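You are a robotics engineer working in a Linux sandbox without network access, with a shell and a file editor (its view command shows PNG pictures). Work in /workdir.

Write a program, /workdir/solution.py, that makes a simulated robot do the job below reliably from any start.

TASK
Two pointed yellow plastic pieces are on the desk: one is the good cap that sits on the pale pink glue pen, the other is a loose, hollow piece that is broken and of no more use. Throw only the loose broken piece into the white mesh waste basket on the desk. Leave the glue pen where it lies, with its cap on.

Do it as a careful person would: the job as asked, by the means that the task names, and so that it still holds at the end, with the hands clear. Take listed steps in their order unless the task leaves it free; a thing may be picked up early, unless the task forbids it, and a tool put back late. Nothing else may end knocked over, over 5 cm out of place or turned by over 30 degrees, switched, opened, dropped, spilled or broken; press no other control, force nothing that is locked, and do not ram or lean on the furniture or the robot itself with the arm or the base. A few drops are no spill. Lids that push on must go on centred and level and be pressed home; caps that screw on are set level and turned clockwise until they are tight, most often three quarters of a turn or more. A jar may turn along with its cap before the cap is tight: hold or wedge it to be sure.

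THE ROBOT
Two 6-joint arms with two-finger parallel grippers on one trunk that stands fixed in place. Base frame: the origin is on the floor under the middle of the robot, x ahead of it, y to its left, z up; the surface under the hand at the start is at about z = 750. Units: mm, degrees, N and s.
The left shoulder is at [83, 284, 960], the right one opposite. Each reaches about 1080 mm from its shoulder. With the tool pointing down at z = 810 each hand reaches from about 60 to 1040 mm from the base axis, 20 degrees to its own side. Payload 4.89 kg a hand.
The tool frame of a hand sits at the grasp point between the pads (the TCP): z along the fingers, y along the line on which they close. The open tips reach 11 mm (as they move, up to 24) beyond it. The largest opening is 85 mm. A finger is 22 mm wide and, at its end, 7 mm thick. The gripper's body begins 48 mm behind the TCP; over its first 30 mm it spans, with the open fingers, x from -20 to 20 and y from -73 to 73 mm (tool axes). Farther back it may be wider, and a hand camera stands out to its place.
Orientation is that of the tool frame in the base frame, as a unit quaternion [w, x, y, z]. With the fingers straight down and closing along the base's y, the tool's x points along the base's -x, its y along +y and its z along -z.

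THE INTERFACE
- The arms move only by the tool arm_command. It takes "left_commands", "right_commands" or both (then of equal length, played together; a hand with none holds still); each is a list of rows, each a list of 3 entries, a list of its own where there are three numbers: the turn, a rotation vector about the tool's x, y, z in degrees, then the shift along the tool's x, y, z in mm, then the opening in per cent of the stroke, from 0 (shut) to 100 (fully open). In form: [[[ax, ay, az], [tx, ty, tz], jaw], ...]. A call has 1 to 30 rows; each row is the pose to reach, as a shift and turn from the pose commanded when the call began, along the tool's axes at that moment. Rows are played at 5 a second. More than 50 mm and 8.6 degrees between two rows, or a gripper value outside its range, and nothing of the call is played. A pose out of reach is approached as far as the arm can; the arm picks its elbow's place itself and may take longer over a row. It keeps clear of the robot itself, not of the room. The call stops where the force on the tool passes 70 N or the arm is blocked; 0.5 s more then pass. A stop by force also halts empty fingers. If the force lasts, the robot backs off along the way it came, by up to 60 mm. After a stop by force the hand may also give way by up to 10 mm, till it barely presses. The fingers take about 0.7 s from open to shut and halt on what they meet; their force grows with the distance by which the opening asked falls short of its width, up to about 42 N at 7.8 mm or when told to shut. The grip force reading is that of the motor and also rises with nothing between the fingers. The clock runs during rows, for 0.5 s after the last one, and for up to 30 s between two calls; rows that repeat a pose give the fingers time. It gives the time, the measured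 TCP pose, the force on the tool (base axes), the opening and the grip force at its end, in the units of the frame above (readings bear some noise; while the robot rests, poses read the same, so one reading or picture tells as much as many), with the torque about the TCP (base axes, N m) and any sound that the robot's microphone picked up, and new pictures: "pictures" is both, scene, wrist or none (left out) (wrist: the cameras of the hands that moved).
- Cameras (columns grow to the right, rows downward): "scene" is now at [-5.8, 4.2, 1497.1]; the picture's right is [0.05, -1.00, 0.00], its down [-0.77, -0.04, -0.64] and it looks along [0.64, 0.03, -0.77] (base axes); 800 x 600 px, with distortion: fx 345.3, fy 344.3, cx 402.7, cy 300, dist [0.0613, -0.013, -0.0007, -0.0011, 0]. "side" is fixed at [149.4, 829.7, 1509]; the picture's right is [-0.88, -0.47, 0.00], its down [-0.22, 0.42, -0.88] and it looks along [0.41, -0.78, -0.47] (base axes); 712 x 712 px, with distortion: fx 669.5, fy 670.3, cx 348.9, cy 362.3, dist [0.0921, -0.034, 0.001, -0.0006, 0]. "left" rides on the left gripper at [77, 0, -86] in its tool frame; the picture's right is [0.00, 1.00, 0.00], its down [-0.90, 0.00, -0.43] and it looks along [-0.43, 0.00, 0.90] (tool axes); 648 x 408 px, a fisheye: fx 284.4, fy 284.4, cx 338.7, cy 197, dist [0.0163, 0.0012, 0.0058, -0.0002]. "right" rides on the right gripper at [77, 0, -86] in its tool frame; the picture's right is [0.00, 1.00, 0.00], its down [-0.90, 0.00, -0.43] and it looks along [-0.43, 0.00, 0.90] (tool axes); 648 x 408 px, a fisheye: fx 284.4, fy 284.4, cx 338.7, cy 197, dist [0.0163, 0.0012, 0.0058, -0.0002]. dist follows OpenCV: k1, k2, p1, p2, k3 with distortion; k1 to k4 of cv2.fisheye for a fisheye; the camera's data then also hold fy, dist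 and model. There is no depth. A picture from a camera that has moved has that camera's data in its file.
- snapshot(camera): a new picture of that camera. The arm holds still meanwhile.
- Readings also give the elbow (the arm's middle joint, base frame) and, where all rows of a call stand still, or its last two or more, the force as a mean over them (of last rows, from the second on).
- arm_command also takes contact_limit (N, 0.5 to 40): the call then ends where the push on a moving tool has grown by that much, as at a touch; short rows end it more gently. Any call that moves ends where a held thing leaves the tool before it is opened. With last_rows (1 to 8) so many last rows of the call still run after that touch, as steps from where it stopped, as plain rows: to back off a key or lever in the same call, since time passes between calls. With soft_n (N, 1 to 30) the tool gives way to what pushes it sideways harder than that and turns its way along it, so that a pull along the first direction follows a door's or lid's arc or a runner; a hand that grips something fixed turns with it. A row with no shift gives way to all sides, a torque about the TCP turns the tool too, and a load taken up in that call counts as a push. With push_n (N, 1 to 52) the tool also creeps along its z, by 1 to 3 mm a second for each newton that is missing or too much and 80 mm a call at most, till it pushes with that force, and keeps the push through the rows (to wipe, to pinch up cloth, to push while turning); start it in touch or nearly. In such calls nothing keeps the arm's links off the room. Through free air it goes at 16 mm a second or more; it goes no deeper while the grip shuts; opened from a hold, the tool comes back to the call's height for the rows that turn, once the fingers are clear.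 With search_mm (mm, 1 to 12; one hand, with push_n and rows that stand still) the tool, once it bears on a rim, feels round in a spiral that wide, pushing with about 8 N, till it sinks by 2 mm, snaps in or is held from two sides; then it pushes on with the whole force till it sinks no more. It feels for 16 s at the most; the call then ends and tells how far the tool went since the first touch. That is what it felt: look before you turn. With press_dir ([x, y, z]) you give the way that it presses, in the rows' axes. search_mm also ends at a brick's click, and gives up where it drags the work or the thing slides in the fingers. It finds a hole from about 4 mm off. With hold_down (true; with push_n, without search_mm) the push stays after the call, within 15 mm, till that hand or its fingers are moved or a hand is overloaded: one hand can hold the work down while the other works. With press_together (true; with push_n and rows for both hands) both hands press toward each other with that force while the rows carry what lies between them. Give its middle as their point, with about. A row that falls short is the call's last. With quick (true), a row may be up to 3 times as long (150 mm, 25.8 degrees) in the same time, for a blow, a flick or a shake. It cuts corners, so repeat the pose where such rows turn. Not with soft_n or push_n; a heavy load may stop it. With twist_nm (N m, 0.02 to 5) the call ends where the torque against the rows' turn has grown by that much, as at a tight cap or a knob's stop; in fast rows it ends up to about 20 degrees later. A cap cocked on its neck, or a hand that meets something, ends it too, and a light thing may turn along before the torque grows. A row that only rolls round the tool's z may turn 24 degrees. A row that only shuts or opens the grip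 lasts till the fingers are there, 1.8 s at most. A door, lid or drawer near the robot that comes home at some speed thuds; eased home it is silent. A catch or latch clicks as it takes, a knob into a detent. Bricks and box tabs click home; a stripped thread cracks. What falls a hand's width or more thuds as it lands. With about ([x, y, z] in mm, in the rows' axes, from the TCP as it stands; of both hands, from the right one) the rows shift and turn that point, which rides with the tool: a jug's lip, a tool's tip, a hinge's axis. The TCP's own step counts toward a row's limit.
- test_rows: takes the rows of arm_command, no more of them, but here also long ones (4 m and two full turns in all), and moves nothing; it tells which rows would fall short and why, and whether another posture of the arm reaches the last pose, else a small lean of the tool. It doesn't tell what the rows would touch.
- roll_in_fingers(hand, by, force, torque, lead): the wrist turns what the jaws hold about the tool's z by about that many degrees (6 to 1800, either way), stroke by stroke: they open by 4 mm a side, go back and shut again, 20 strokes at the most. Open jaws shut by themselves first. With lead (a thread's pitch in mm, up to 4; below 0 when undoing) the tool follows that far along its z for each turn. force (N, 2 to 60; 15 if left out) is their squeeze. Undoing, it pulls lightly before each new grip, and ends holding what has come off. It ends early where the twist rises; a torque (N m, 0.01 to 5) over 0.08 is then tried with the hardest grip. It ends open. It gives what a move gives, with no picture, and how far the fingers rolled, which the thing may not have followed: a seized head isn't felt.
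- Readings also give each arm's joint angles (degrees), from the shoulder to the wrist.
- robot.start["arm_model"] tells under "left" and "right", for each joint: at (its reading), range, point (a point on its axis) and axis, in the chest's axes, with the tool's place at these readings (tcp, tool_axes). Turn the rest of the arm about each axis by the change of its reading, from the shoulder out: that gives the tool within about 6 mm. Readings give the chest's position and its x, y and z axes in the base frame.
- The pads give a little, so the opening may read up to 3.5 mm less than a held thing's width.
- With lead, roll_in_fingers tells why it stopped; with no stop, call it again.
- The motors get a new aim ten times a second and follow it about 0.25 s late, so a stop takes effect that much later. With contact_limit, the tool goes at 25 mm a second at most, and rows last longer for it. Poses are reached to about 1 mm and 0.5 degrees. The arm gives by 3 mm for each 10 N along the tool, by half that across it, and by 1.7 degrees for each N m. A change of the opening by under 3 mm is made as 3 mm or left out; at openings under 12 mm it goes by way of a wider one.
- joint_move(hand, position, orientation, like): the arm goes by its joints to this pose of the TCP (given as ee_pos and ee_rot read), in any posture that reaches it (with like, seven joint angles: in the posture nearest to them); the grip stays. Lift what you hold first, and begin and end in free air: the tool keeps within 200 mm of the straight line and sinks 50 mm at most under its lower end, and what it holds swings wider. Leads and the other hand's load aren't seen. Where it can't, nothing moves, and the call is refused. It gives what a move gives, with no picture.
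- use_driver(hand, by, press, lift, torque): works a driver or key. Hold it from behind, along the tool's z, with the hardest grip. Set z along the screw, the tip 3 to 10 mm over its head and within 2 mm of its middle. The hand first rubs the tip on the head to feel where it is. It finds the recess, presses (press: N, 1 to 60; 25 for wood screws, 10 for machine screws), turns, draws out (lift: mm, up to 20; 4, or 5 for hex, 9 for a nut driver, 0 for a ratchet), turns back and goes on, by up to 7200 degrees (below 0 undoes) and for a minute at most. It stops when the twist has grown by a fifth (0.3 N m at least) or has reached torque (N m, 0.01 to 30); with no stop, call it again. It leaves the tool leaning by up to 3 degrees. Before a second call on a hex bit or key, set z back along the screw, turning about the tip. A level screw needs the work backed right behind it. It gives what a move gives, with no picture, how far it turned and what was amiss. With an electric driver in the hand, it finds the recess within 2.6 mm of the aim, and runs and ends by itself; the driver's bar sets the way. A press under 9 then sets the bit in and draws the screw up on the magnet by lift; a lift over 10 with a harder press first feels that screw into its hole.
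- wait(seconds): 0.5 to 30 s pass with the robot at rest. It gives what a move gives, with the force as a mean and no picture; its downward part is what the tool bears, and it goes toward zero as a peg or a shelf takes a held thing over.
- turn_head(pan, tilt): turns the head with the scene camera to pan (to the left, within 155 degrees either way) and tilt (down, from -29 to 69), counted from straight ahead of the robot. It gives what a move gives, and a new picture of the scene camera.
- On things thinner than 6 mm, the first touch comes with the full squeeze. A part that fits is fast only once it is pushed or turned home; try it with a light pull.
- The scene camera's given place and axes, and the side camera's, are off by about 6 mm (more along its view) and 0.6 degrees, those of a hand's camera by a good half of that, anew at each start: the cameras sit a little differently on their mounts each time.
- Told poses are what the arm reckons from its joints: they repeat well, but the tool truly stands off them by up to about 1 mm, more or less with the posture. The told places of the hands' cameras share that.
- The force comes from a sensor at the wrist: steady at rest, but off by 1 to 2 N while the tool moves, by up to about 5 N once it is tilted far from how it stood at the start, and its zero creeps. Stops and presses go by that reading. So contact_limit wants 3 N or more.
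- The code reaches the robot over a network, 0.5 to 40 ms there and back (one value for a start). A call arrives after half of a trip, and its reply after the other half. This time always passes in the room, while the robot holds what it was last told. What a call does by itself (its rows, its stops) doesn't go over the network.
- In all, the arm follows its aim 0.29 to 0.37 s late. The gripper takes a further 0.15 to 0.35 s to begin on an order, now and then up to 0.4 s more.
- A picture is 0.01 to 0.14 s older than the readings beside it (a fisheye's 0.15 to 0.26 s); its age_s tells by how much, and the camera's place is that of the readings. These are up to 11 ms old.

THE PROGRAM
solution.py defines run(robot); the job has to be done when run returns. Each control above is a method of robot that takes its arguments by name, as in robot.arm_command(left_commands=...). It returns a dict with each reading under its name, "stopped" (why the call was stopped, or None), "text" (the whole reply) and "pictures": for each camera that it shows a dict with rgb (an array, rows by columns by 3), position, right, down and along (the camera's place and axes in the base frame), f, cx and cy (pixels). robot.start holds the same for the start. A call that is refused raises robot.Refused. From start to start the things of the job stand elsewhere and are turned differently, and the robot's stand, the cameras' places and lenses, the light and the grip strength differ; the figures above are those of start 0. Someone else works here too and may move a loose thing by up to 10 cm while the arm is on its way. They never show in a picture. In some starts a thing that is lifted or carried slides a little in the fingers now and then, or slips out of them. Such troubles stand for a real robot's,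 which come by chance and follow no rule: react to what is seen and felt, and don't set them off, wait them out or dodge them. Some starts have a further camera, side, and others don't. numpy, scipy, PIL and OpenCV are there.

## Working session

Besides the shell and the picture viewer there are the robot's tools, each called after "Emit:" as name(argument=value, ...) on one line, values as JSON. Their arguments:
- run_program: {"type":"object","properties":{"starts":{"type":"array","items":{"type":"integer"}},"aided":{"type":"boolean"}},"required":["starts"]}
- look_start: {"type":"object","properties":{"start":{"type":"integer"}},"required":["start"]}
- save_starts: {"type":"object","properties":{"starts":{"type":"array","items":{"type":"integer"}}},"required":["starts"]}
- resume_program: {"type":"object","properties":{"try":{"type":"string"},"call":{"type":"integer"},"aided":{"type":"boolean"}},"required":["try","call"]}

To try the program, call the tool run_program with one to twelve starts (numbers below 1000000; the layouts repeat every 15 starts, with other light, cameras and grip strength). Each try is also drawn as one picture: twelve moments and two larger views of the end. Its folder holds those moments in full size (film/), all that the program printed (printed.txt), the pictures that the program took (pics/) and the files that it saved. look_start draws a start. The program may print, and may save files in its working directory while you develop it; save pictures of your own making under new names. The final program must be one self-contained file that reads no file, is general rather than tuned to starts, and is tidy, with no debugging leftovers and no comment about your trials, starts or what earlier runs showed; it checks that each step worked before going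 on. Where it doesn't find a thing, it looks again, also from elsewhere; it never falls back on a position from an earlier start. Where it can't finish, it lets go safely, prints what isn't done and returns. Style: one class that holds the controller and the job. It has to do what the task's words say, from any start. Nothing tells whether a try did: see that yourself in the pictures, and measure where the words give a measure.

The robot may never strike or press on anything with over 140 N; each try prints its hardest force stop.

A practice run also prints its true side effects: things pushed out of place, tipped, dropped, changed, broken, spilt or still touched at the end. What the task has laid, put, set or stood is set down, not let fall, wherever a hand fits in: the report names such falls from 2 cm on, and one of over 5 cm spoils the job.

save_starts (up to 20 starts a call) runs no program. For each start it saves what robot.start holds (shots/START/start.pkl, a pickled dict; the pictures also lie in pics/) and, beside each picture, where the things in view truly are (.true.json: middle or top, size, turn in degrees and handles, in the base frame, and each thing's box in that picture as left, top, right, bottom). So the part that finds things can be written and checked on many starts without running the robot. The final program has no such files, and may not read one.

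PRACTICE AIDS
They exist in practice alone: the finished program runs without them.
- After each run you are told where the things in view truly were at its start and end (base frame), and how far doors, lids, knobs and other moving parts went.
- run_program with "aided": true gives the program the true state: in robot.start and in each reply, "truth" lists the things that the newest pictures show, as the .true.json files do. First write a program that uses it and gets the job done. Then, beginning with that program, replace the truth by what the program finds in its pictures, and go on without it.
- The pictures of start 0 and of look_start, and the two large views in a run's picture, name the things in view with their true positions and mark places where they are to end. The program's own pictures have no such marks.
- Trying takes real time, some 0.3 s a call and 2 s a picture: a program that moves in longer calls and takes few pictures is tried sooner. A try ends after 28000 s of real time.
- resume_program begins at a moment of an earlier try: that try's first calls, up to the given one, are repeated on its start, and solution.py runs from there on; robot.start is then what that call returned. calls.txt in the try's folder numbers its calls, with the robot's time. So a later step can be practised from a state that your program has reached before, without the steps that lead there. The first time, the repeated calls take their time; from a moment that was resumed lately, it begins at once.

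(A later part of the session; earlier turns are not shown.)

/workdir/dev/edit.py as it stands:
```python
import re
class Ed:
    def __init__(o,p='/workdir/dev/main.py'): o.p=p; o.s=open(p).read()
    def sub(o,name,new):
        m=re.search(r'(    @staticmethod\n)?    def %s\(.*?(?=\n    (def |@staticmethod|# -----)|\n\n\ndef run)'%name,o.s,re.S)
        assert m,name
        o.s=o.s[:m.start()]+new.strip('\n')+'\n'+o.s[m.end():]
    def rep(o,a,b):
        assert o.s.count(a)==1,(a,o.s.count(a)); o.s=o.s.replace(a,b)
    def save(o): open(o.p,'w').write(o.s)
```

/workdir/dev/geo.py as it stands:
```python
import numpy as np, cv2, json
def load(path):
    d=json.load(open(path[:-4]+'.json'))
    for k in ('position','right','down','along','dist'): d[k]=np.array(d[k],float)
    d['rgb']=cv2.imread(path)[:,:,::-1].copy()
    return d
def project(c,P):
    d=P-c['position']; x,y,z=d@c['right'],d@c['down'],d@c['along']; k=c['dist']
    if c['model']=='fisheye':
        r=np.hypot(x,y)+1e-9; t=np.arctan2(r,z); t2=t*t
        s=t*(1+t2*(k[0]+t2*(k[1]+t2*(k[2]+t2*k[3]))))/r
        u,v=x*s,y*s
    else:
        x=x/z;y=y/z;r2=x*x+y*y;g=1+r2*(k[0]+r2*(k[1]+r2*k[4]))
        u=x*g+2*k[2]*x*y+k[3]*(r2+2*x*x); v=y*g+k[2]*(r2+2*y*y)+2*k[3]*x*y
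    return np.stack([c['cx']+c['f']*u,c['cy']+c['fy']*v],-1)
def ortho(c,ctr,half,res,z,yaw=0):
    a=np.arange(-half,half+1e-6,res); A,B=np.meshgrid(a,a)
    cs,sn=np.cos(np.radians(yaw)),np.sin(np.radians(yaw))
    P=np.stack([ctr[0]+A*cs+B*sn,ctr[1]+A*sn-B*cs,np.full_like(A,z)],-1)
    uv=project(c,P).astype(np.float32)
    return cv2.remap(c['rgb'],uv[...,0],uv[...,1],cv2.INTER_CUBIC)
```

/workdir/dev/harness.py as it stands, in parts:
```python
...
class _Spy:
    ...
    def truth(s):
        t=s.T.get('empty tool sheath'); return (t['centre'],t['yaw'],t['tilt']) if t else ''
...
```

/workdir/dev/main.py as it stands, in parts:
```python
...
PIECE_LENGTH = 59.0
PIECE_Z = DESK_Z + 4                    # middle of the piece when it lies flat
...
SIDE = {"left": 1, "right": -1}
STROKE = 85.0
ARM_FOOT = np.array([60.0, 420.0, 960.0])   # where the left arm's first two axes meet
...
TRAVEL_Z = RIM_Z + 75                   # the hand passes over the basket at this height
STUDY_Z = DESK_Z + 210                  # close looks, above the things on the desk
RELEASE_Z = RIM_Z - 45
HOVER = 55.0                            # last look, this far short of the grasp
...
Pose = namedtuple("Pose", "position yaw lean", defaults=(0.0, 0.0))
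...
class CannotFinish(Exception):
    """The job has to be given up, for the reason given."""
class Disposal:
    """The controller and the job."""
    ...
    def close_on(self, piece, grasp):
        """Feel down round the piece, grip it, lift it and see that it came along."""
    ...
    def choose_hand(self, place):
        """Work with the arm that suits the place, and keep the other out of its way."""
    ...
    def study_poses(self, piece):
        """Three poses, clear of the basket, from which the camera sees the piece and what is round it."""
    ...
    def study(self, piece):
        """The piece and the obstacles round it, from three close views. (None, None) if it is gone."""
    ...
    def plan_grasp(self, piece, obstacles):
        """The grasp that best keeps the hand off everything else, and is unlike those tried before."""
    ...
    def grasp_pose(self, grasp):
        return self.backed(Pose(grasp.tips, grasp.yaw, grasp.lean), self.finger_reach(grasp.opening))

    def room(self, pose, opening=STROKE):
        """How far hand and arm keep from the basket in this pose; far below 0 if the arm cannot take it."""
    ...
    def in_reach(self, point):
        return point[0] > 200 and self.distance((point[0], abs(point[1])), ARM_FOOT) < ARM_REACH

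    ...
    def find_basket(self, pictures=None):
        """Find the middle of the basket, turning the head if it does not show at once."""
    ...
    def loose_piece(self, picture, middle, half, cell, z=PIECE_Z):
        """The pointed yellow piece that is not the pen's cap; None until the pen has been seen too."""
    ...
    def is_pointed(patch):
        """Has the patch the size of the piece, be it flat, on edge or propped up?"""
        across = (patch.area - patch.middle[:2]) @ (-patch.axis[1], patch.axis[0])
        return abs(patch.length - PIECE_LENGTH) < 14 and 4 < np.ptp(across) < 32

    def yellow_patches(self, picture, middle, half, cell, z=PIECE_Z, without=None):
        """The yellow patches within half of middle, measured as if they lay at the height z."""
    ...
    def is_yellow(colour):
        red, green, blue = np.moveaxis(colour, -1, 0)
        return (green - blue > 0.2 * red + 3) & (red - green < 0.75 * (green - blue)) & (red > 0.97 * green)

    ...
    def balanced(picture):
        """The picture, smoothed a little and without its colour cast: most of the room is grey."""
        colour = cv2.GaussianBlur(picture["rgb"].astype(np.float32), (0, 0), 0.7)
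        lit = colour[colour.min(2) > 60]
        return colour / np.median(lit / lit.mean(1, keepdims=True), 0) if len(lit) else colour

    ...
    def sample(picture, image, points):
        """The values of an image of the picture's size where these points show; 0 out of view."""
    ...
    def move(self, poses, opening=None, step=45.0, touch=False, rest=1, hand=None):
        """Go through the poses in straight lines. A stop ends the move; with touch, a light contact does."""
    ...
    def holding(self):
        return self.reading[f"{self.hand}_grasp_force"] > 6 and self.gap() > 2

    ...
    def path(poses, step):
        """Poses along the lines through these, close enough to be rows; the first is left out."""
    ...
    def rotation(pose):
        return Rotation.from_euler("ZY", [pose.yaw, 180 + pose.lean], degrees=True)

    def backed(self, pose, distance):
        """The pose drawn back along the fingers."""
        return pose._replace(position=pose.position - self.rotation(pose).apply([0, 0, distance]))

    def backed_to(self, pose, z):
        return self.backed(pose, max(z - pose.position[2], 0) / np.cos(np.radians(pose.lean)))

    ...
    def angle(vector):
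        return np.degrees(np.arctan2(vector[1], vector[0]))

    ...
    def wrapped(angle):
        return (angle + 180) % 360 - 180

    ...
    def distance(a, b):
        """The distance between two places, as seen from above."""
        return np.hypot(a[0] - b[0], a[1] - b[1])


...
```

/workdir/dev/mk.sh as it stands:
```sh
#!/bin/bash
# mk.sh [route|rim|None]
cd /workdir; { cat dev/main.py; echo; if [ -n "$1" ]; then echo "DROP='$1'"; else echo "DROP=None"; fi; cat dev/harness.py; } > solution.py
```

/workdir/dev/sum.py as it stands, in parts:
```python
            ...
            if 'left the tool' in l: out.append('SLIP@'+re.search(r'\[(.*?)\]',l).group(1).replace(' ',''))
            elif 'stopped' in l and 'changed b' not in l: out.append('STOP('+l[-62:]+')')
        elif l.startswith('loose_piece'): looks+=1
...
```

```bash
cd /workdir && python3 - <<'E'
import sys; sys.path.insert(0,'/workdir/dev')
from edit import Ed
e=Ed()
e.rep("ARM_REACH = 960.0                       # from there, with the tool pointing down","ARM_REACH = 1030.0                      # from there to the desk, with the tool leaning outward")
e.sub('pick_up','''
    def pick_up(self, piece):
        """Take the piece off the desk. False if it has moved, or if the grasp did not work."""
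        self.choose_hand(piece.middle)
        if self.distance(piece.middle, self.basket) < 400:
            self.find_basket()
        piece, obstacles = self.study(piece)
        if piece is None:
            return False
        grasp = self.plan_grasp(piece, obstacles)
        self.tried.append(grasp)

        over = self.backed(self.grasp_pose(grasp), HOVER)
        if not (self.feel_along(self.route(self.backed_to(over, STUDY_Z))) and self.feel_along([over], grasp.opening)):
            return False
        picture = self.picture()
        seen = self.loose_piece(picture, piece.middle, 110, 0.6, piece.middle[2])
        if seen is None:
            return self.yellow_share(picture, piece) > 0.5 and self.close_on(piece, grasp)
        if self.distance(seen.middle, piece.middle) > 8 or abs(seen.axis @ piece.axis) < 0.96:
            return False
        return self.close_on(seen, grasp._replace(tips=grasp.tips + seen.middle - piece.middle))
''')
e.rep('''        self.move([self.backed(pose, -6)], touch=True)
        if self.pose().position[2] - pose.position[2] > 6:
            return False
        on_desk = np.c_[piece.area, np.full(len(piece.area), piece.middle[2])]
        if self.yellow_share(self.picture(), on_desk) < 0.4:
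            return False
''','''        self.move([self.backed(pose, -6)], step=5, touch=True)
        if self.pose().position[2] - pose.position[2] > 6 or self.yellow_share(self.picture(), piece) < 0.3:
            return False
''')
e.rep('''        lifted = on_desk + self.pose().position - gripped.position
        if self.holding() and self.yellow_share(self.picture(), lifted) > 0.25:
''','''        if self.holding() and self.yellow_share(self.picture(), piece, self.pose().position - gripped.position) > 0.15:
''')
e.sub('yellow_share','''
    def yellow_share(self, picture, piece, shift=0):
        """How much of the piece's area shows yellow, if it is shifted so."""
        points = np.insert(piece.area, 2, piece.middle[2], axis=1) + shift
        return self.is_yellow(self.sample(picture, self.balanced(picture), points[None])).mean()
''')
e.rep('''            self.move([Pose(np.append(self.basket, RELEASE_Z))], touch=True)
            if self.holding() and (self.reading["stopped"] or self.distance(self.find_basket(), aim) > 40):
''','''            inside = self.feel_along([Pose(np.append(self.basket, RELEASE_Z))])
            if self.holding() and not (inside and self.distance(self.find_basket(), aim) < 40):
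''')
e.rep("self.move([self.held], touch=True)","self.move([self.held], step=5, touch=True)")
e.sub('study_poses','''
    def close_views(self, piece):
        """Three close pictures of the piece, each with its pose, from as nearly over it as there is room."""
        across = (self.angle(piece.axis) + 180) % 180 - 90
        inward = self.angle(self.basket - piece.middle[:2])
        ahead = self.angle(piece.middle - ARM_FOOT * (1, SIDE[self.hand], 1))
        yaws = [across, ahead] + [self.wrapped(inward + turn) for turn in (0, 30, -30, 60, -60)]
        for back in range(0, 201, 50):
            choices = ([Pose(np.append(piece.middle[:2], STUDY_Z) + self.rotation(Pose(None, yaw)).apply([back + x, y, 0]), yaw)
                        for x, y in ((-30, 0), (15, -60), (15, 60))] for yaw in yaws)
            clear = (poses for poses in choices
                     if all(self.room(self.backed_to(pose, z)) > 12 for pose in poses for z in (STUDY_Z, STUDY_Z + 70)))
            views = []
            for pose in next(clear, []):
                if not self.feel_along(self.route(pose), STROKE):
                    break
                views.append((self.robot.snapshot(camera=self.hand)["pictures"][self.hand], self.pose()))
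            if len(views) == 3:
                return views
        raise CannotFinish("the hand has no room to look at it closely")
''')
e.rep('''        views = []
        for pose in self.study_poses(piece):
            self.travel(pose, STROKE)
            views.append((self.robot.snapshot(camera=self.hand)["pictures"][self.hand], self.pose()))
''','''        views = self.close_views(piece)
''')
e.rep("path = self.path([self.pose(hand), *poses], 5.0 if touch else step)","path = self.path([self.pose(hand), *poses], step)")
e.sub('travel','''
    def feel_along(self, poses, opening=None):
        """Go slowly through the poses. False, and back at the start, if the hand is kept from the last."""
        start = self.pose()
        self.move(poses, opening, step=15, touch=True)
        if np.linalg.norm(self.pose().position - poses[-1].position) < 4:
            return True
        behind = min(range(len(poses)), key=lambda leg: self.detour([start, *poses][leg:leg + 2]))
        self.move([start, *poses][behind::-1], step=15)
        return False

    def detour(self, leg):
        """How far the hand is off the straight way between two poses."""
        a, b = (pose.position - self.pose().position for pose in leg)
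        return np.linalg.norm(a) + np.linalg.norm(b) - np.linalg.norm(a - b)

    def travel(self, goal, opening=None):
        self.move(self.route(goal), opening)
        if self.reading["stopped"] and self.held is None:
            raise CannotFinish(f"the arm was {self.reading['stopped']}")

    def route(self, goal):
        """A way through the air above the desk's things, and over the basket where that is in the way."""
        start = self.pose()
        climb = Pose(np.append((start.position + goal.position)[:2] / 2, TRAVEL_Z), goal.yaw, goal.lean)
        margin = 10 if self.held is None else 40
        for route in ([goal], [climb, goal]):
            if all(self.room(pose) > margin for pose in self.path([start, *route], 25.0)):
                return route
        return [self.backed_to(start, TRAVEL_Z), self.backed_to(goal, TRAVEL_Z), goal]
''')
# simpler: feel along one leg at a time, and go back that leg
e.sub('feel_along','''
    def feel_along(self, poses, opening=None):
        """Go slowly through the poses. If something is in the way, go back to the one before: False."""
        for pose in poses:
            start = self.pose()
            self.move([pose], opening, step=15, touch=True)
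            if np.linalg.norm(self.pose().position - pose.position) > 4:
                self.move([start], step=15)
                return False
        return True
''')
import re
e.s=re.sub(r'    def detour\(.*?\n\n','',e.s,flags=re.S,count=1)
e.rep("return abs(patch.length - PIECE_LENGTH) < 14 and 4 < np.ptp(across) < 32","return -19 < patch.length - PIECE_LENGTH < 14 and 4 < np.ptp(across) < min(0.6 * patch.length, 34)")
e.save()
E
cat > dev/scan.py <<'E'
import sys,glob,pickle; sys.path.insert(0,'/workdir/dev')
from main import *
from geo import load
class R: start={}; Refused=Exception
d=Disposal(R)
for run in sorted(glob.glob(sys.argv[1])):
    found=[]
    for f in sorted(glob.glob(run+'/pics/*[tf]t.png')):
        c=load(f)
        if c['position'][2]<1150: continue
        for p in d.yellow_patches(c,c['position'][:2]+(130,0),400,1.2):
            if d.is_pointed(p) and p.barrel<.7 and d.in_reach(p.middle):
                for q in found:
                    if d.distance(q[0],p.middle)<20: q[1]+=1; break
                else: found.append([p.middle[:2].round().astype(int).tolist(),1,round(p.length),round(p.barrel,1),f[-13:-4]])
    print(run,found)
E
python3 dev/scan.py 'runs/011*' | sed 's/np.float64//g'
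```

```text
runs/011_start37 [[[766, 338], 2, 54, (0.1), '/000_left'], [[751, 313], 3, 57, (0.2), '/020_left'], [[734, 326], 1, 56, (0.6), '/048_left'], [[828, 312], 1, 58, (0.2), '/051_left'], [[824, 375], 9, 41, (0.3), '/077_left']]
runs/011_start38 [[[814, 287], 1, 58, (0.1), '/004_left'], [[880, 253], 1, 43, (0.0), '/029_left'], [[646, 256], 3, 54, (0.0), '/029_left'], [[829, -171], 1, 59, (0.3), '/067_left'], [[776, 247], 1, 60, (0.0), '/165_left'], [[463, -130], 1, 60, (0.0), '/196_left']]
runs/011_start39 [[[760, 339], 2, 54, (0.1), '/000_left'], [[738, 320], 1, 57, (0.1), '/021_left'], [[349, -15], 1, 52, (0.0), '/047_left']]
runs/011_start40 [[[810, 335], 2, 56, (0.1), '/000_left'], [[748, 261], 1, 59, (0.1), '/028_left'], [[753, 306], 1, 60, (0.2), '/054_left'], [[706, -172], 2, 41, (0.0), '/086_left']]
runs/011_start41 [[[767, 335], 2, 54, (0.1), '/000_left'], [[752, 309], 1, 59, (0.3), '/020_left'], [[842, 64], 1, 61, (0.0), '/046_left'], [[961, 67], 4, 52, (0.2), '/078_left']]
runs/011_start42 [[[818, 387], 1, 58, (0.1), '/004_left'], [[792, 41], 2, 57, (0.0), '/029_left'], [[722, 319], 1, 58, (0.0), '/059_left'], [[403, 65], 4, 55, (0.0), '/084_left'], [[824, 286], 1, 65, (0.1), '/124_left'], [[831, 326], 1, 57, (0.0), '/147_left'], [[563, -84], 1, 59, (0.0), '/178_left']]
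```

```bash
cd /workdir && python3 - <<'E'
import sys; sys.path.insert(0,'/workdir/dev')
from edit import Ed
e=Ed()
e.sub('loose_piece','''
    def loose_piece(self, picture, middle, half, cell, z=PIECE_Z):
        """The pointed yellow piece that is not the pen's cap; None until the pen has been seen too."""
        pieces = list(filter(self.is_pointed, self.yellow_patches(picture, middle, half, cell, z)))
        cap = self.cap_among(pieces)
        if cap is not None and cap.barrel > 0.7 and z == PIECE_Z:
            self.cap = cap
        if self.cap is None:
            return None
        if cap is None:
            # The cap may be half hidden, or touch the loose piece: leave out where it was.
            pieces = filter(self.is_pointed, self.yellow_patches(picture, middle, half, cell, z, without=self.cap))
        pieces = [piece for piece in pieces if piece is not cap and self.in_reach(piece.middle)]
        return min(pieces, key=lambda piece: abs(piece.length - PIECE_LENGTH), default=None)

    def cap_among(self, pieces):
        """The piece that lies where the cap was, or else one that has the pink barrel behind it."""
        if self.cap is None:
            return max(pieces, key=lambda piece: piece.barrel, default=None)
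        near = [piece for piece in pieces if self.distance(piece.middle, self.cap.middle) < (120 if piece.barrel > 0.7 else 12)]
        return min(near, key=lambda piece: self.distance(piece.middle, self.cap.middle), default=None)
''')
e.save()
E
sed -i "s/\*\[tf\]t.png/*right.png/" dev/scan.py; python3 dev/scan.py 'runs/011*' | sed 's/np.float64//g'; dev/mk.sh route
```

```text
runs/011_start37 []
runs/011_start38 [[[953, -523], 2, 64, (0.1), '096_right'], [[640, -356], 3, 41, (0.0), '096_right'], [[882, 252], 3, 47, (0.0), '096_right'], [[698, -58], 4, 44, (0.0), '129_right']]
runs/011_start39 []
runs/011_start40 [[[712, -179], 8, 56, (0.0), '093_right'], [[554, -405], 4, 54, (0.0), '150_right'], [[681, -223], 3, 46, (0.0), '215_right'], [[583, -261], 8, 52, (0.0), '245_right'], [[396, -123], 1, 58, (0.0), '319_right']]
runs/011_start41 []
runs/011_start42 []
```

Emit:
run_program(starts=[43,44,45,46,47,48], aided=true)

```text
start 43: the program ran to its end; ended at 402 s after 156 calls; force stops 0; side effects: none; picture: runs/012_start43/film.png
truly, at the start (base frame, mm): empty tool sheath middle [766.0, 288.0, 754.0], turned -55.0 degrees; waste paper basket middle [414.0, -77.0, 895.0], turned -98.0 degrees; glue pen middle [798.0, 300.0, 757.0], turned -147.0 degrees
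truly, at the end (base frame, mm): empty tool sheath middle [446.0, -99.0, 758.0], turned 23.0 degrees; waste paper basket middle [414.0, -77.0, 895.0], turned -98.0 degrees; glue pen middle [798.0, 300.0, 757.0], turned -147.0 degrees; bottle lid middle [952.0, 287.0, 916.0], turned -90.0 degrees; drink bottle middle [952.0, 287.0, 830.0], turned -90.0 degrees; glue pen cap middle [827.0, 256.0, 757.0], turned -147.0 degrees; foam tape roll middle [867.0, 304.0, 771.0], turned -50.0 degrees; tape runner middle [678.0, 328.0, 761.0], turned -93.0 degrees; double-sided tape roll middle [738.0, 178.0, 756.0], turned -90.0 degrees; dotted washi tape strip middle [809.0, 346.0, 750.0], its own corners [[793.0, 356.0, 750.0], [791.0, 341.0, 750.0], [825.0, 336.0, 750.0], [827.0, 351.0, 750.0]], 100% lying open; brayer roller middle [625.0, 154.0, 758.0], turned -90.0 degrees; floral card middle [875.0, 168.0, 751.0], its own corners [[836.0, 218.0, 751.0], [817.0, 144.0, 751.0], [915.0, 119.0, 751.0], [934.0, 192.0, 751.0]], 100% lying open; style card middle [846.0, 133.0, 750.0], turned -90.0 degrees; word label die-cut middle [755.0, 415.0, 750.0], turned -90.0 degrees; lace strip middle [847.0, 123.0, 751.0], its own corners [[806.0, 151.0, 751.0], [799.0, 128.0, 751.0], [888.0, 94.0, 751.0], [895.0, 117.0, 751.0]], 100% lying open; net rosette middle [749.0, 80.0, 754.0], turned -90.0 degrees
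truly, parts that move: tape runner roller turns from 0 (shut) to 360 (open) degrees: -0 at the start, -0 to -0 on the way, -0 at the end; brayer drum turns from 0 (shut) to 360 (open) degrees: -0 at the start, -0 to 1.8 on the way, 1.8 at the end; tweezer leg turns from 0 (shut) to 3 (open) degrees: -0 at the start, -0 to -0 on the way, -0 at the end; album cover turns from 0 (shut) to 186 (open) degrees: -0 at the start, -0 to -0 on the way, -0 at the end; album ring half turns from 0 (shut) to 100 (open) degrees: 0 at the start, 0 to 0 on the way, 0 at the end
Done: the loose piece lies in the basket.

start 44: the program ran to its end; ended at 494 s after 237 calls; force stops 0; side effects: none; picture: runs/012_start44/film.png
truly, at the start (base frame, mm): empty tool sheath middle [766.0, 388.0, 754.0], turned -55.0 degrees; waste paper basket middle [420.0, -36.0, 895.0], turned -90.0 degrees; glue pen middle [798.0, 400.0, 757.0], turned -147.0 degrees
truly, at the end (base frame, mm): empty tool sheath middle [469.0, -31.0, 784.0], turned -72.0 degrees; waste paper basket middle [420.0, -36.0, 895.0], turned -90.0 degrees; glue pen middle [797.0, 399.0, 757.0], turned 34.0 degrees; bottle lid middle [952.0, 387.0, 916.0], turned -90.0 degrees; drink bottle middle [952.0, 387.0, 830.0], turned -90.0 degrees; glue pen cap middle [826.0, 356.0, 757.0], turned 35.0 degrees; foam tape roll middle [867.0, 404.0, 771.0], turned -50.0 degrees; tape runner middle [678.0, 428.0, 761.0], turned -93.0 degrees; double-sided tape roll middle [738.0, 278.0, 756.0], turned -90.0 degrees; dotted washi tape strip middle [809.0, 446.0, 750.0], its own corners [[794.0, 456.0, 750.0], [791.0, 441.0, 750.0], [825.0, 436.0, 750.0], [827.0, 451.0, 750.0]], 100% lying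 open; brayer roller middle [625.0, 255.0, 758.0], turned -90.0 degrees; floral card middle [870.0, 268.0, 751.0], its own corners [[834.0, 321.0, 751.0], [810.0, 248.0, 751.0], [907.0, 216.0, 751.0], [931.0, 288.0, 751.0]], 100% lying open; style card middle [844.0, 234.0, 750.0], turned -90.0 degrees; word label die-cut middle [755.0, 515.0, 750.0], turned -90.0 degrees; lace strip middle [845.0, 223.0, 751.0], its own corners [[803.0, 252.0, 751.0], [797.0, 229.0, 751.0], [886.0, 195.0, 751.0], [893.0, 218.0, 751.0]], 100% lying open; cellophane sleeve middle [801.0, 515.0, 750.0], its own corners [[751.0, 573.0, 750.0], [737.0, 474.0, 750.0], [851.0, 458.0, 750.0], [865.0, 557.0, 750.0]], 100% lying open
truly, parts that move: tape runner roller turns from 0 (shut) to 360 (open) degrees: -0 at the start, -0 to -0 on the way, -0 at the end; brayer drum turns from 0 (shut) to 360 (open) degrees: -0 at the start, -0 to -0 on the way, -0 at the end; tweezer leg turns from 0 (shut) to 3 (open) degrees: -0 at the start, -0 to -0 on the way, -0 at the end; album ring half turns from 0 (shut) to 100 (open) degrees: 0 at the start, 0 to 0 on the way, 0 at the end; punch lever turns from 0 (shut) to 11 (open) degrees: -0 at the start, -0 to -0 on the way, -0 at the end; album cover turns from 0 (shut) to 186 (open) degrees: -0 at the start, -0 to -0 on the way, -0 at the end
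Done: the loose piece lies in the basket.

start 45: the program ran to its end; ended at 413 s after 173 calls; force stops 0; side effects: none; picture: runs/012_start45/film.png
truly, at the start (base frame, mm): empty tool sheath middle [816.0, 338.0, 754.0], turned -55.0 degrees; waste paper basket middle [474.0, 44.0, 895.0], turned 88.0 degrees; glue pen middle [848.0, 350.0, 757.0], turned -147.0 degrees
truly, at the end (base frame, mm): empty tool sheath middle [486.0, 46.0, 757.0], turned -5.0 degrees; waste paper basket middle [474.0, 44.0, 895.0], turned 88.0 degrees; glue pen middle [848.0, 350.0, 757.0], turned -147.0 degrees; bottle lid middle [1002.0, 337.0, 916.0], turned -90.0 degrees; tape runner middle [728.0, 378.0, 761.0], turned -93.0 degrees; double-sided tape roll middle [788.0, 228.0, 756.0], turned -90.0 degrees; brayer roller middle [675.0, 205.0, 758.0], turned -90.0 degrees; glue pen cap middle [877.0, 306.0, 757.0], turned -147.0 degrees; foam tape roll middle [917.0, 354.0, 771.0], turned -50.0 degrees; drink bottle middle [1002.0, 337.0, 830.0], turned -90.0 degrees; dotted washi tape strip middle [859.0, 396.0, 750.0], its own corners [[844.0, 406.0, 750.0], [841.0, 391.0, 750.0], [875.0, 386.0, 750.0], [877.0, 401.0, 750.0]], 100% lying open; brayer drum middle [675.0, 135.0, 763.0], turned to -0.0 degrees (shut 0.0, open 360.0); word label die-cut middle [805.0, 465.0, 750.0], turned -90.0 degrees; net rosette middle [799.0, 130.0, 754.0], turned -90.0 degrees; washi tape strip middle [774.0, 126.0, 750.0], its own corners [[767.0, 158.0, 750.0], [766.0, 96.0, 750.0], [781.0, 95.0, 750.0], [782.0, 157.0, 750.0]], 100% lying open; cellophane sleeve middle [851.0, 465.0, 750.0], its own corners [[801.0, 523.0, 750.0], [787.0, 424.0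, 750.0], [901.0, 408.0, 750.0], [915.0, 507.0, 750.0]], 100% lying open
truly, parts that move: brayer drum turns from 0 (shut) to 360 (open) degrees: -0 at the start, -0 to -0 on the way, -0 at the end; tape runner roller turns from 0 (shut) to 360 (open) degrees: -0 at the start, -0 to -0 on the way, -0 at the end; tweezer leg turns from 0 (shut) to 3 (open) degrees: -0 at the start, -0 to -0 on the way, -0 at the end; album cover turns from 0 (shut) to 186 (open) degrees: -0 at the start, -0 to -0 on the way, -0 at the end
Done: the loose piece lies in the basket.

start 46: the program ran to its end; ended at 313 s after 124 calls; force stops 0; side effects: none; picture: runs/012_start46/film.png
truly, at the start (base frame, mm): empty tool sheath middle [766.0, 338.0, 754.0], turned -55.0 degrees; waste paper basket middle [434.0, -61.0, 895.0], turned -78.0 degrees; glue pen middle [798.0, 350.0, 757.0], turned -147.0 degrees
truly, at the end (base frame, mm): empty tool sheath middle [404.0, -32.0, 757.0], turned -22.0 degrees; waste paper basket middle [434.0, -61.0, 895.0], turned -78.0 degrees; glue pen middle [798.0, 350.0, 757.0], turned -147.0 degrees; bottle lid middle [952.0, 337.0, 916.0], turned -90.0 degrees; drink bottle middle [952.0, 337.0, 830.0], turned -90.0 degrees; glue pen cap middle [826.0, 306.0, 757.0], turned -148.0 degrees; tape runner middle [678.0, 378.0, 761.0], turned -93.0 degrees; foam tape roll middle [872.0, 354.0, 771.0], turned -51.0 degrees; double-sided tape roll middle [738.0, 228.0, 756.0], turned -90.0 degrees; dotted washi tape strip middle [809.0, 396.0, 750.0], its own corners [[794.0, 406.0, 750.0], [791.0, 391.0, 750.0], [825.0, 386.0, 750.0], [827.0, 401.0, 750.0]], 100% lying open; brayer roller middle [625.0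, 205.0, 758.0], turned -90.0 degrees; floral card middle [870.0, 218.0, 751.0], its own corners [[834.0, 271.0, 751.0], [810.0, 198.0, 751.0], [906.0, 166.0, 751.0], [931.0, 238.0, 751.0]], 100% lying open; word label die-cut middle [755.0, 465.0, 750.0], turned -90.0 degrees; style card middle [844.0, 184.0, 750.0], turned -90.0 degrees; lace strip middle [845.0, 173.0, 751.0], its own corners [[803.0, 202.0, 751.0], [797.0, 179.0, 751.0], [886.0, 145.0, 751.0], [893.0, 168.0, 751.0]], 100% lying open; cellophane sleeve middle [801.0, 465.0, 750.0], its own corners [[751.0, 523.0, 750.0], [737.0, 424.0, 750.0], [851.0, 408.0, 750.0], [865.0, 507.0, 750.0]], 100% lying open
truly, parts that move: album cover turns from 0 (shut) to 186 (open) degrees: -0 at the start, -0 to -0 on the way, -0 at the end; tape runner roller turns from 0 (shut) to 360 (open) degrees: -0 at the start, -0 to -0 on the way, -0 at the end; brayer drum turns from 0 (shut) to 360 (open) degrees: -0 at the start, -0 to 0.3 on the way, 0.3 at the end; tweezer leg turns from 0 (shut) to 3 (open) degrees: -0 at the start, -0 to -0 on the way, -0 at the end; album ring half turns from 0 (shut) to 100 (open) degrees: 0 at the start, 0 to 0 on the way, 0 at the end; punch lever turns from 0 (shut) to 11 (open) degrees: -0 at the start, -0 to -0 on the way, -0 at the end
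Done: the loose piece lies in the basket.

start 47: the program ran to its end; ended at 437 s after 200 calls; force stops 0; side effects: none; picture: runs/012_start47/film.png
truly, at the start (base frame, mm): empty tool sheath middle [766.0, 338.0, 754.0], turned -55.0 degrees; waste paper basket middle [413.0, -60.0, 895.0], turned -3.0 degrees; glue pen middle [798.0, 350.0, 757.0], turned -147.0 degrees
truly, at the end (base frame, mm): empty tool sheath middle [411.0, -58.0, 757.0], turned 6.0 degrees; waste paper basket middle [413.0, -60.0, 895.0], turned -3.0 degrees; glue pen middle [798.0, 350.0, 757.0], turned -147.0 degrees; bottle lid middle [952.0, 337.0, 916.0], turned -90.0 degrees; drink bottle middle [952.0, 337.0, 830.0], turned -90.0 degrees; glue pen cap middle [827.0, 306.0, 757.0], turned -147.0 degrees; foam tape roll middle [867.0, 354.0, 771.0], turned -50.0 degrees; double-sided tape roll middle [738.0, 228.0, 756.0], turned -90.0 degrees; tape runner middle [678.0, 378.0, 761.0], turned -93.0 degrees; dotted washi tape strip middle [809.0, 396.0, 750.0], its own corners [[794.0, 406.0, 750.0], [791.0, 391.0, 750.0], [825.0, 386.0, 750.0], [827.0, 401.0, 750.0]], 100% lying open; brayer roller middle [625.0, 205.0, 758.0], turned -90.0 degrees; floral card middle [876.0, 219.0, 751.0], its own corners [[844.0, 274.0, 751.0], [815.0, 203.0, 751.0], [908.0, 164.0, 751.0], [938.0, 235.0, 751.0]], 100% lying open; style card middle [844.0, 184.0, 750.0], turned -91.0 degrees; lace strip middle [845.0, 173.0, 751.0], its own corners [[803.0, 202.0, 751.0], [797.0, 179.0, 751.0], [886.0, 145.0, 751.0], [893.0, 168.0, 751.0]], 100% lying open; word label die-cut middle [755.0, 465.0, 750.0], turned -90.0 degrees; net rosette middle [749.0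, 130.0, 754.0], turned -90.0 degrees
truly, parts that move: album cover turns from 0 (shut) to 186 (open) degrees: -0 at the start, -0 to -0 on the way, -0 at the end; tape runner roller turns from 0 (shut) to 360 (open) degrees: -0 at the start, -0 to -0 on the way, -0 at the end; tweezer leg turns from 0 (shut) to 3 (open) degrees: -0 at the start, -0 to -0 on the way, -0 at the end; brayer drum turns from 0 (shut) to 360 (open) degrees: -0 at the start, -0 to -0 on the way, 0 at the end; album ring half turns from 0 (shut) to 100 (open) degrees: 0 at the start, 0 to 0 on the way, 0 at the end; lamp head turns from -25 (shut) to 50 (open) degrees: -0 at the start, -0 to -0 on the way, -0 at the end
Done: the loose piece lies in the basket.

start 48: the program ran to its end; ended at 366 s after 140 calls; force stops 0; side effects: rosette was pushed out of place; picture: runs/012_start48/film.png
truly, at the start (base frame, mm): empty tool sheath middle [766.0, 288.0, 754.0], turned -55.0 degrees; waste paper basket middle [420.0, -53.0, 895.0], turned -11.0 degrees; glue pen middle [798.0, 300.0, 757.0], turned -147.0 degrees
truly, at the end (base frame, mm): empty tool sheath middle [395.0, -68.0, 757.0], turned -165.0 degrees; waste paper basket middle [420.0, -53.0, 895.0], turned -11.0 degrees; glue pen middle [799.0, 298.0, 757.0], turned 32.0 degrees; bottle lid middle [952.0, 287.0, 916.0], turned -90.0 degrees; drink bottle middle [952.0, 287.0, 830.0], turned -90.0 degrees; glue pen cap middle [827.0, 255.0, 757.0], turned 33.0 degrees; foam tape roll middle [867.0, 304.0, 771.0], turned -50.0 degrees; double-sided tape roll middle [738.0, 178.0, 756.0], turned -90.0 degrees; tape runner middle [678.0, 328.0, 761.0], turned -93.0 degrees; dotted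 washi tape strip middle [809.0, 346.0, 750.0], its own corners [[793.0, 356.0, 750.0], [791.0, 341.0, 750.0], [825.0, 336.0, 750.0], [827.0, 351.0, 750.0]], 100% lying open; brayer roller middle [625.0, 155.0, 758.0], turned -90.0 degrees; floral card middle [872.0, 169.0, 751.0], its own corners [[836.0, 221.0, 751.0], [811.0, 149.0, 751.0], [907.0, 116.0, 751.0], [932.0, 188.0, 751.0]], 100% lying open; style card middle [845.0, 134.0, 750.0], turned -90.0 degrees; word label die-cut middle [755.0, 415.0, 750.0], turned -90.0 degrees; lace strip middle [857.0, 126.0, 751.0], its own corners [[823.0, 163.0, 751.0], [811.0, 142.0, 751.0], [891.0, 90.0, 751.0], [902.0, 111.0, 751.0]], 100% lying open; net rosette middle [766.0, 82.0, 754.0], turned 22.0 degrees
truly, parts that move: album cover turns from 0 (shut) to 186 (open) degrees: -0 at the start, -0 to -0 on the way, -0 at the end; tape runner roller turns from 0 (shut) to 360 (open) degrees: -0 at the start, -0 to -0 on the way, -0 at the end; brayer drum turns from 0 (shut) to 360 (open) degrees: -0 at the start, -0 to -0 on the way, 0 at the end; tweezer leg turns from 0 (shut) to 3 (open) degrees: -0 at the start, -0 to -0 on the way, -0 at the end; album ring half turns from 0 (shut) to 100 (open) degrees: 0 at the start, 0 to 0 on the way, 0 at the end
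Done: the loose piece lies in the basket.
```

```bash
cd /workdir && sed -i "s/'changed b' not in l/'force on the tool chan' not in l/" dev/sum.py && python3 dev/sum.py 012 | sed 's/lean0//g; s/open[0-9.]*//g'; python3 - <<'E'
import pickle
T=pickle.load(open('/workdir/runs/012_start47/truth.pkl','rb'))
for t in T.values():
    if t.get('foot_top_z',[0,0])[1]>830: print(t['name'],t['centre'],t['size'],t['foot_top_z'])
E
```

```text
43 401.9s at([766,288,754],-55,0) yaw36w58.5/c2 | at([753,261,754],-58,0) yaw-57w20.7/c0 OK | 
      DROP at([827,113,754],-110,178) yaw50lean-10w24.9/c3 OK | 
      DROP at([571,114,753],-139,178) yaw-138w20.2/c0 OK | 
      DROP at([824,162,754],-70,177) yaw21w59.1/c64 OK | 
      DROP at([736,282,754],-112,0) yaw69w20.8/c0 OK | 
      DROP at([579,352,757],-25,90) yaw-21w9.9/c0 OK | => [446.0, -99.0, 758.0], 23.0, 0) DONE
44 494.3s at([766,388,754],-55,0) yaw35w58.3/c2 OK | 
      DROP at([657,277,754],-79,0) yaw11w58.6/c2 OK | 
      DROP at([518,147,753],-137,178) yaw-137w18.2/c0 OK | 
      DROP at([821,424,757],-73,90) yaw-72lean-20w8.2/c5 OK | 
      DROP looks2 at([549,70,754],140,0) yaw-129lean-10w58.4/c4 SLIP@554.2,75.4,774.5 SLIP@555.1,74.8,778.4 SLIP@556.0,74.4,779.8 CLOSEFAIL | looks2 at([562,55,754],141,0) yaw-128lean-20w58.5/c1 SLIP@577.1,73.1,824.5 CLOSEFAIL | looks2 at([594,58,757],113,90) yaw-66lean-10w11.0/c3 OK | 
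      DROP at([622,98,757],65,90) yaw67w9.6/c0 OK | => [469.0, -31.0, 784.0], -72.0, 90) DONE
45 413.3s at([816,338,754],-55,0) yaw35w58.3/c59 OK | 
      DROP at([754,288,761],-60,13) yaw-55w18.0/c29 OK | 
      DROP at([826,291,753],-12,178) yaw-12w20.3/c4 | at([826,291,753],-12,178) yaw78w59.0/c1 OK | 
      DROP at([642,212,757],67,90) yaw-24w58.0/c7 OK | 
      DROP at([560,320,754],114,0) yaw-66w20.8/c0 OK | 
      DROP at([621,207,753],-10,178) yaw-10w20.8/c0 OK | => [486.0, 46.0, 757.0], -5.0, 178) DONE
46 313.2s at([766,338,754],-55,0) yaw35w58.2/c7 OK | 
      DROP at([725,279,763],-78,18) yaw15w58.0/c18 OK | SLIP@726.0,275.2,960.4 at([806,383,753],-56,178) yaw34lean-20w58.4/c122 OK | 
      DROP at([679,173,760],33,169) yaw35w20.0/c1 OK | 
      DROP at([546,222,753],-66,178) yaw-65w20.2/c0 OK | 
      DROP => [404.0, -32.0, 757.0], -22.0, 178) DONE
47 437.3s at([766,338,754],-55,0) yaw36w58.6/c5 OK | 
      DROP looks2 at([652,-76,753],-171,178) yaw49lean10w34.1/c0 CLOSEFAIL | SLIP@661.1,-63.0,860.7 at([654,-75,753],-160,178) yaw40lean10w19.1/c0 OK | 
      DROP at([542,23,754],-45,0) yaw-136lean-20w58.0/c4 OK | SLIP@717.0,257.8,960.2 at([657,218,754],75,0) yaw-15w58.3/c2 OK | 
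      DROP looks2 at([550,496,753],61,178) yaw61w20.3/c0 OK | 
      DROP at([917,214,754],56,178) yaw56lean-20w16.4/c134 OK | => [411.0, -58.0, 757.0], 6.0, 178) DONE
48 365.5s at([766,288,754],-55,0) yaw35w58.3/c2 OK | 
      DROP at([737,195,761],-71,14) yaw-74w20.3/c3 OK | 
      DROP at([825,142,756],22,1) yaw22w14.9/c33 OK | 
      DROP at([741,258,754],29,0) yaw29w20.4/c0 OK | 
      DROP at([749,348,753],70,177) yaw90w23.3/c17 OK | 
      DROP at([755,196,762],-112,165) yaw66w20.3/c35 OK | => [395.0, -68.0, 757.0], -165.0, 178) DONE
waste paper basket [413.0, -60.0, 895.0] [260.0, 260.0, 290.0] [750.0, 1040.0]
bottle lid [952.0, 337.0, 916.0] [93.0, 93.0, 34.0] [899.0, 933.0]
drink bottle [952.0, 337.0, 830.0] [93.0, 93.0, 160.0] [750.0, 910.0]
```

```bash
cd /workdir && python3 - <<'E'
import sys; sys.path.insert(0,'dev')
from geo import *
c=load('runs/011_start38/pics/096_right.png'); print(c['position'])
im=c['rgb'][:,:,::-1].copy(); uv=project(c,np.array([953,-523,754.])); cv2.circle(im,tuple(uv.astype(int).tolist()),18,(0,255,0),1)
s=load('shots/8/pics/000_scene.png'); t=s['rgb'][100:304,330:654,::-1]
cv2.imwrite('pics/fp.png',np.hstack([im,cv2.resize(t,None,fx=2,fy=2,interpolation=cv2.INTER_CUBIC)]))
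# lamp head: triangulate from start 0 scene+side
def ray(c,u,v):
    from scipy.optimize import least_squares
    f=lambda d: project(c,c['position']+c['along']+d[0]*c['right']+d[1]*c['down'])-(u,v)
    d=least_squares(f,[0,0]).x; r=c['along']+d[0]*c['right']+d[1]*c['down']; return r/np.linalg.norm(r)
a=load('shots/0/pics/000_scene.png'); b=load('shots/0/pics/000_side.png')
def red(c,box):
    r=c['rgb'].astype(int); m=(r[...,0]>1.8*r[...,1]+10); x0,y0,x1,y1=box; v,u=np.nonzero(m[y0:y1,x0:x1]); return u.mean()+x0,v.mean()+y0
pa=red(a,(400,100,520,190)); pb=red(b,(120,180,210,260)); print(pa,pb)
ra,rb=ray(a,*pa),ray(b,*pb); t=np.linalg.lstsq(np.c_[ra,-rb],b['position']-a['position'],rcond=None)[0]; print(a['position']+t[0]*ra,b['position']+t[1]*rb)
E
```

```text
[ 466.2 -134.3 1195.5]
(np.float64(nan), np.float64(nan)) (np.float64(164.73408018867923), np.float64(220.53950471698113))<stdin>:14: RuntimeWarning: Mean of empty slice.
numpy/_core/_methods.py:144: RuntimeWarning: invalid value encountered in scalar divide
  ret = ret.dtype.type(ret / rcount)
Traceback (most recent call last):
  File "<stdin>", line 16, in <module>
  File "<stdin>", line 11, in ray
ValueError: Residuals are not finite in the initial point.
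```

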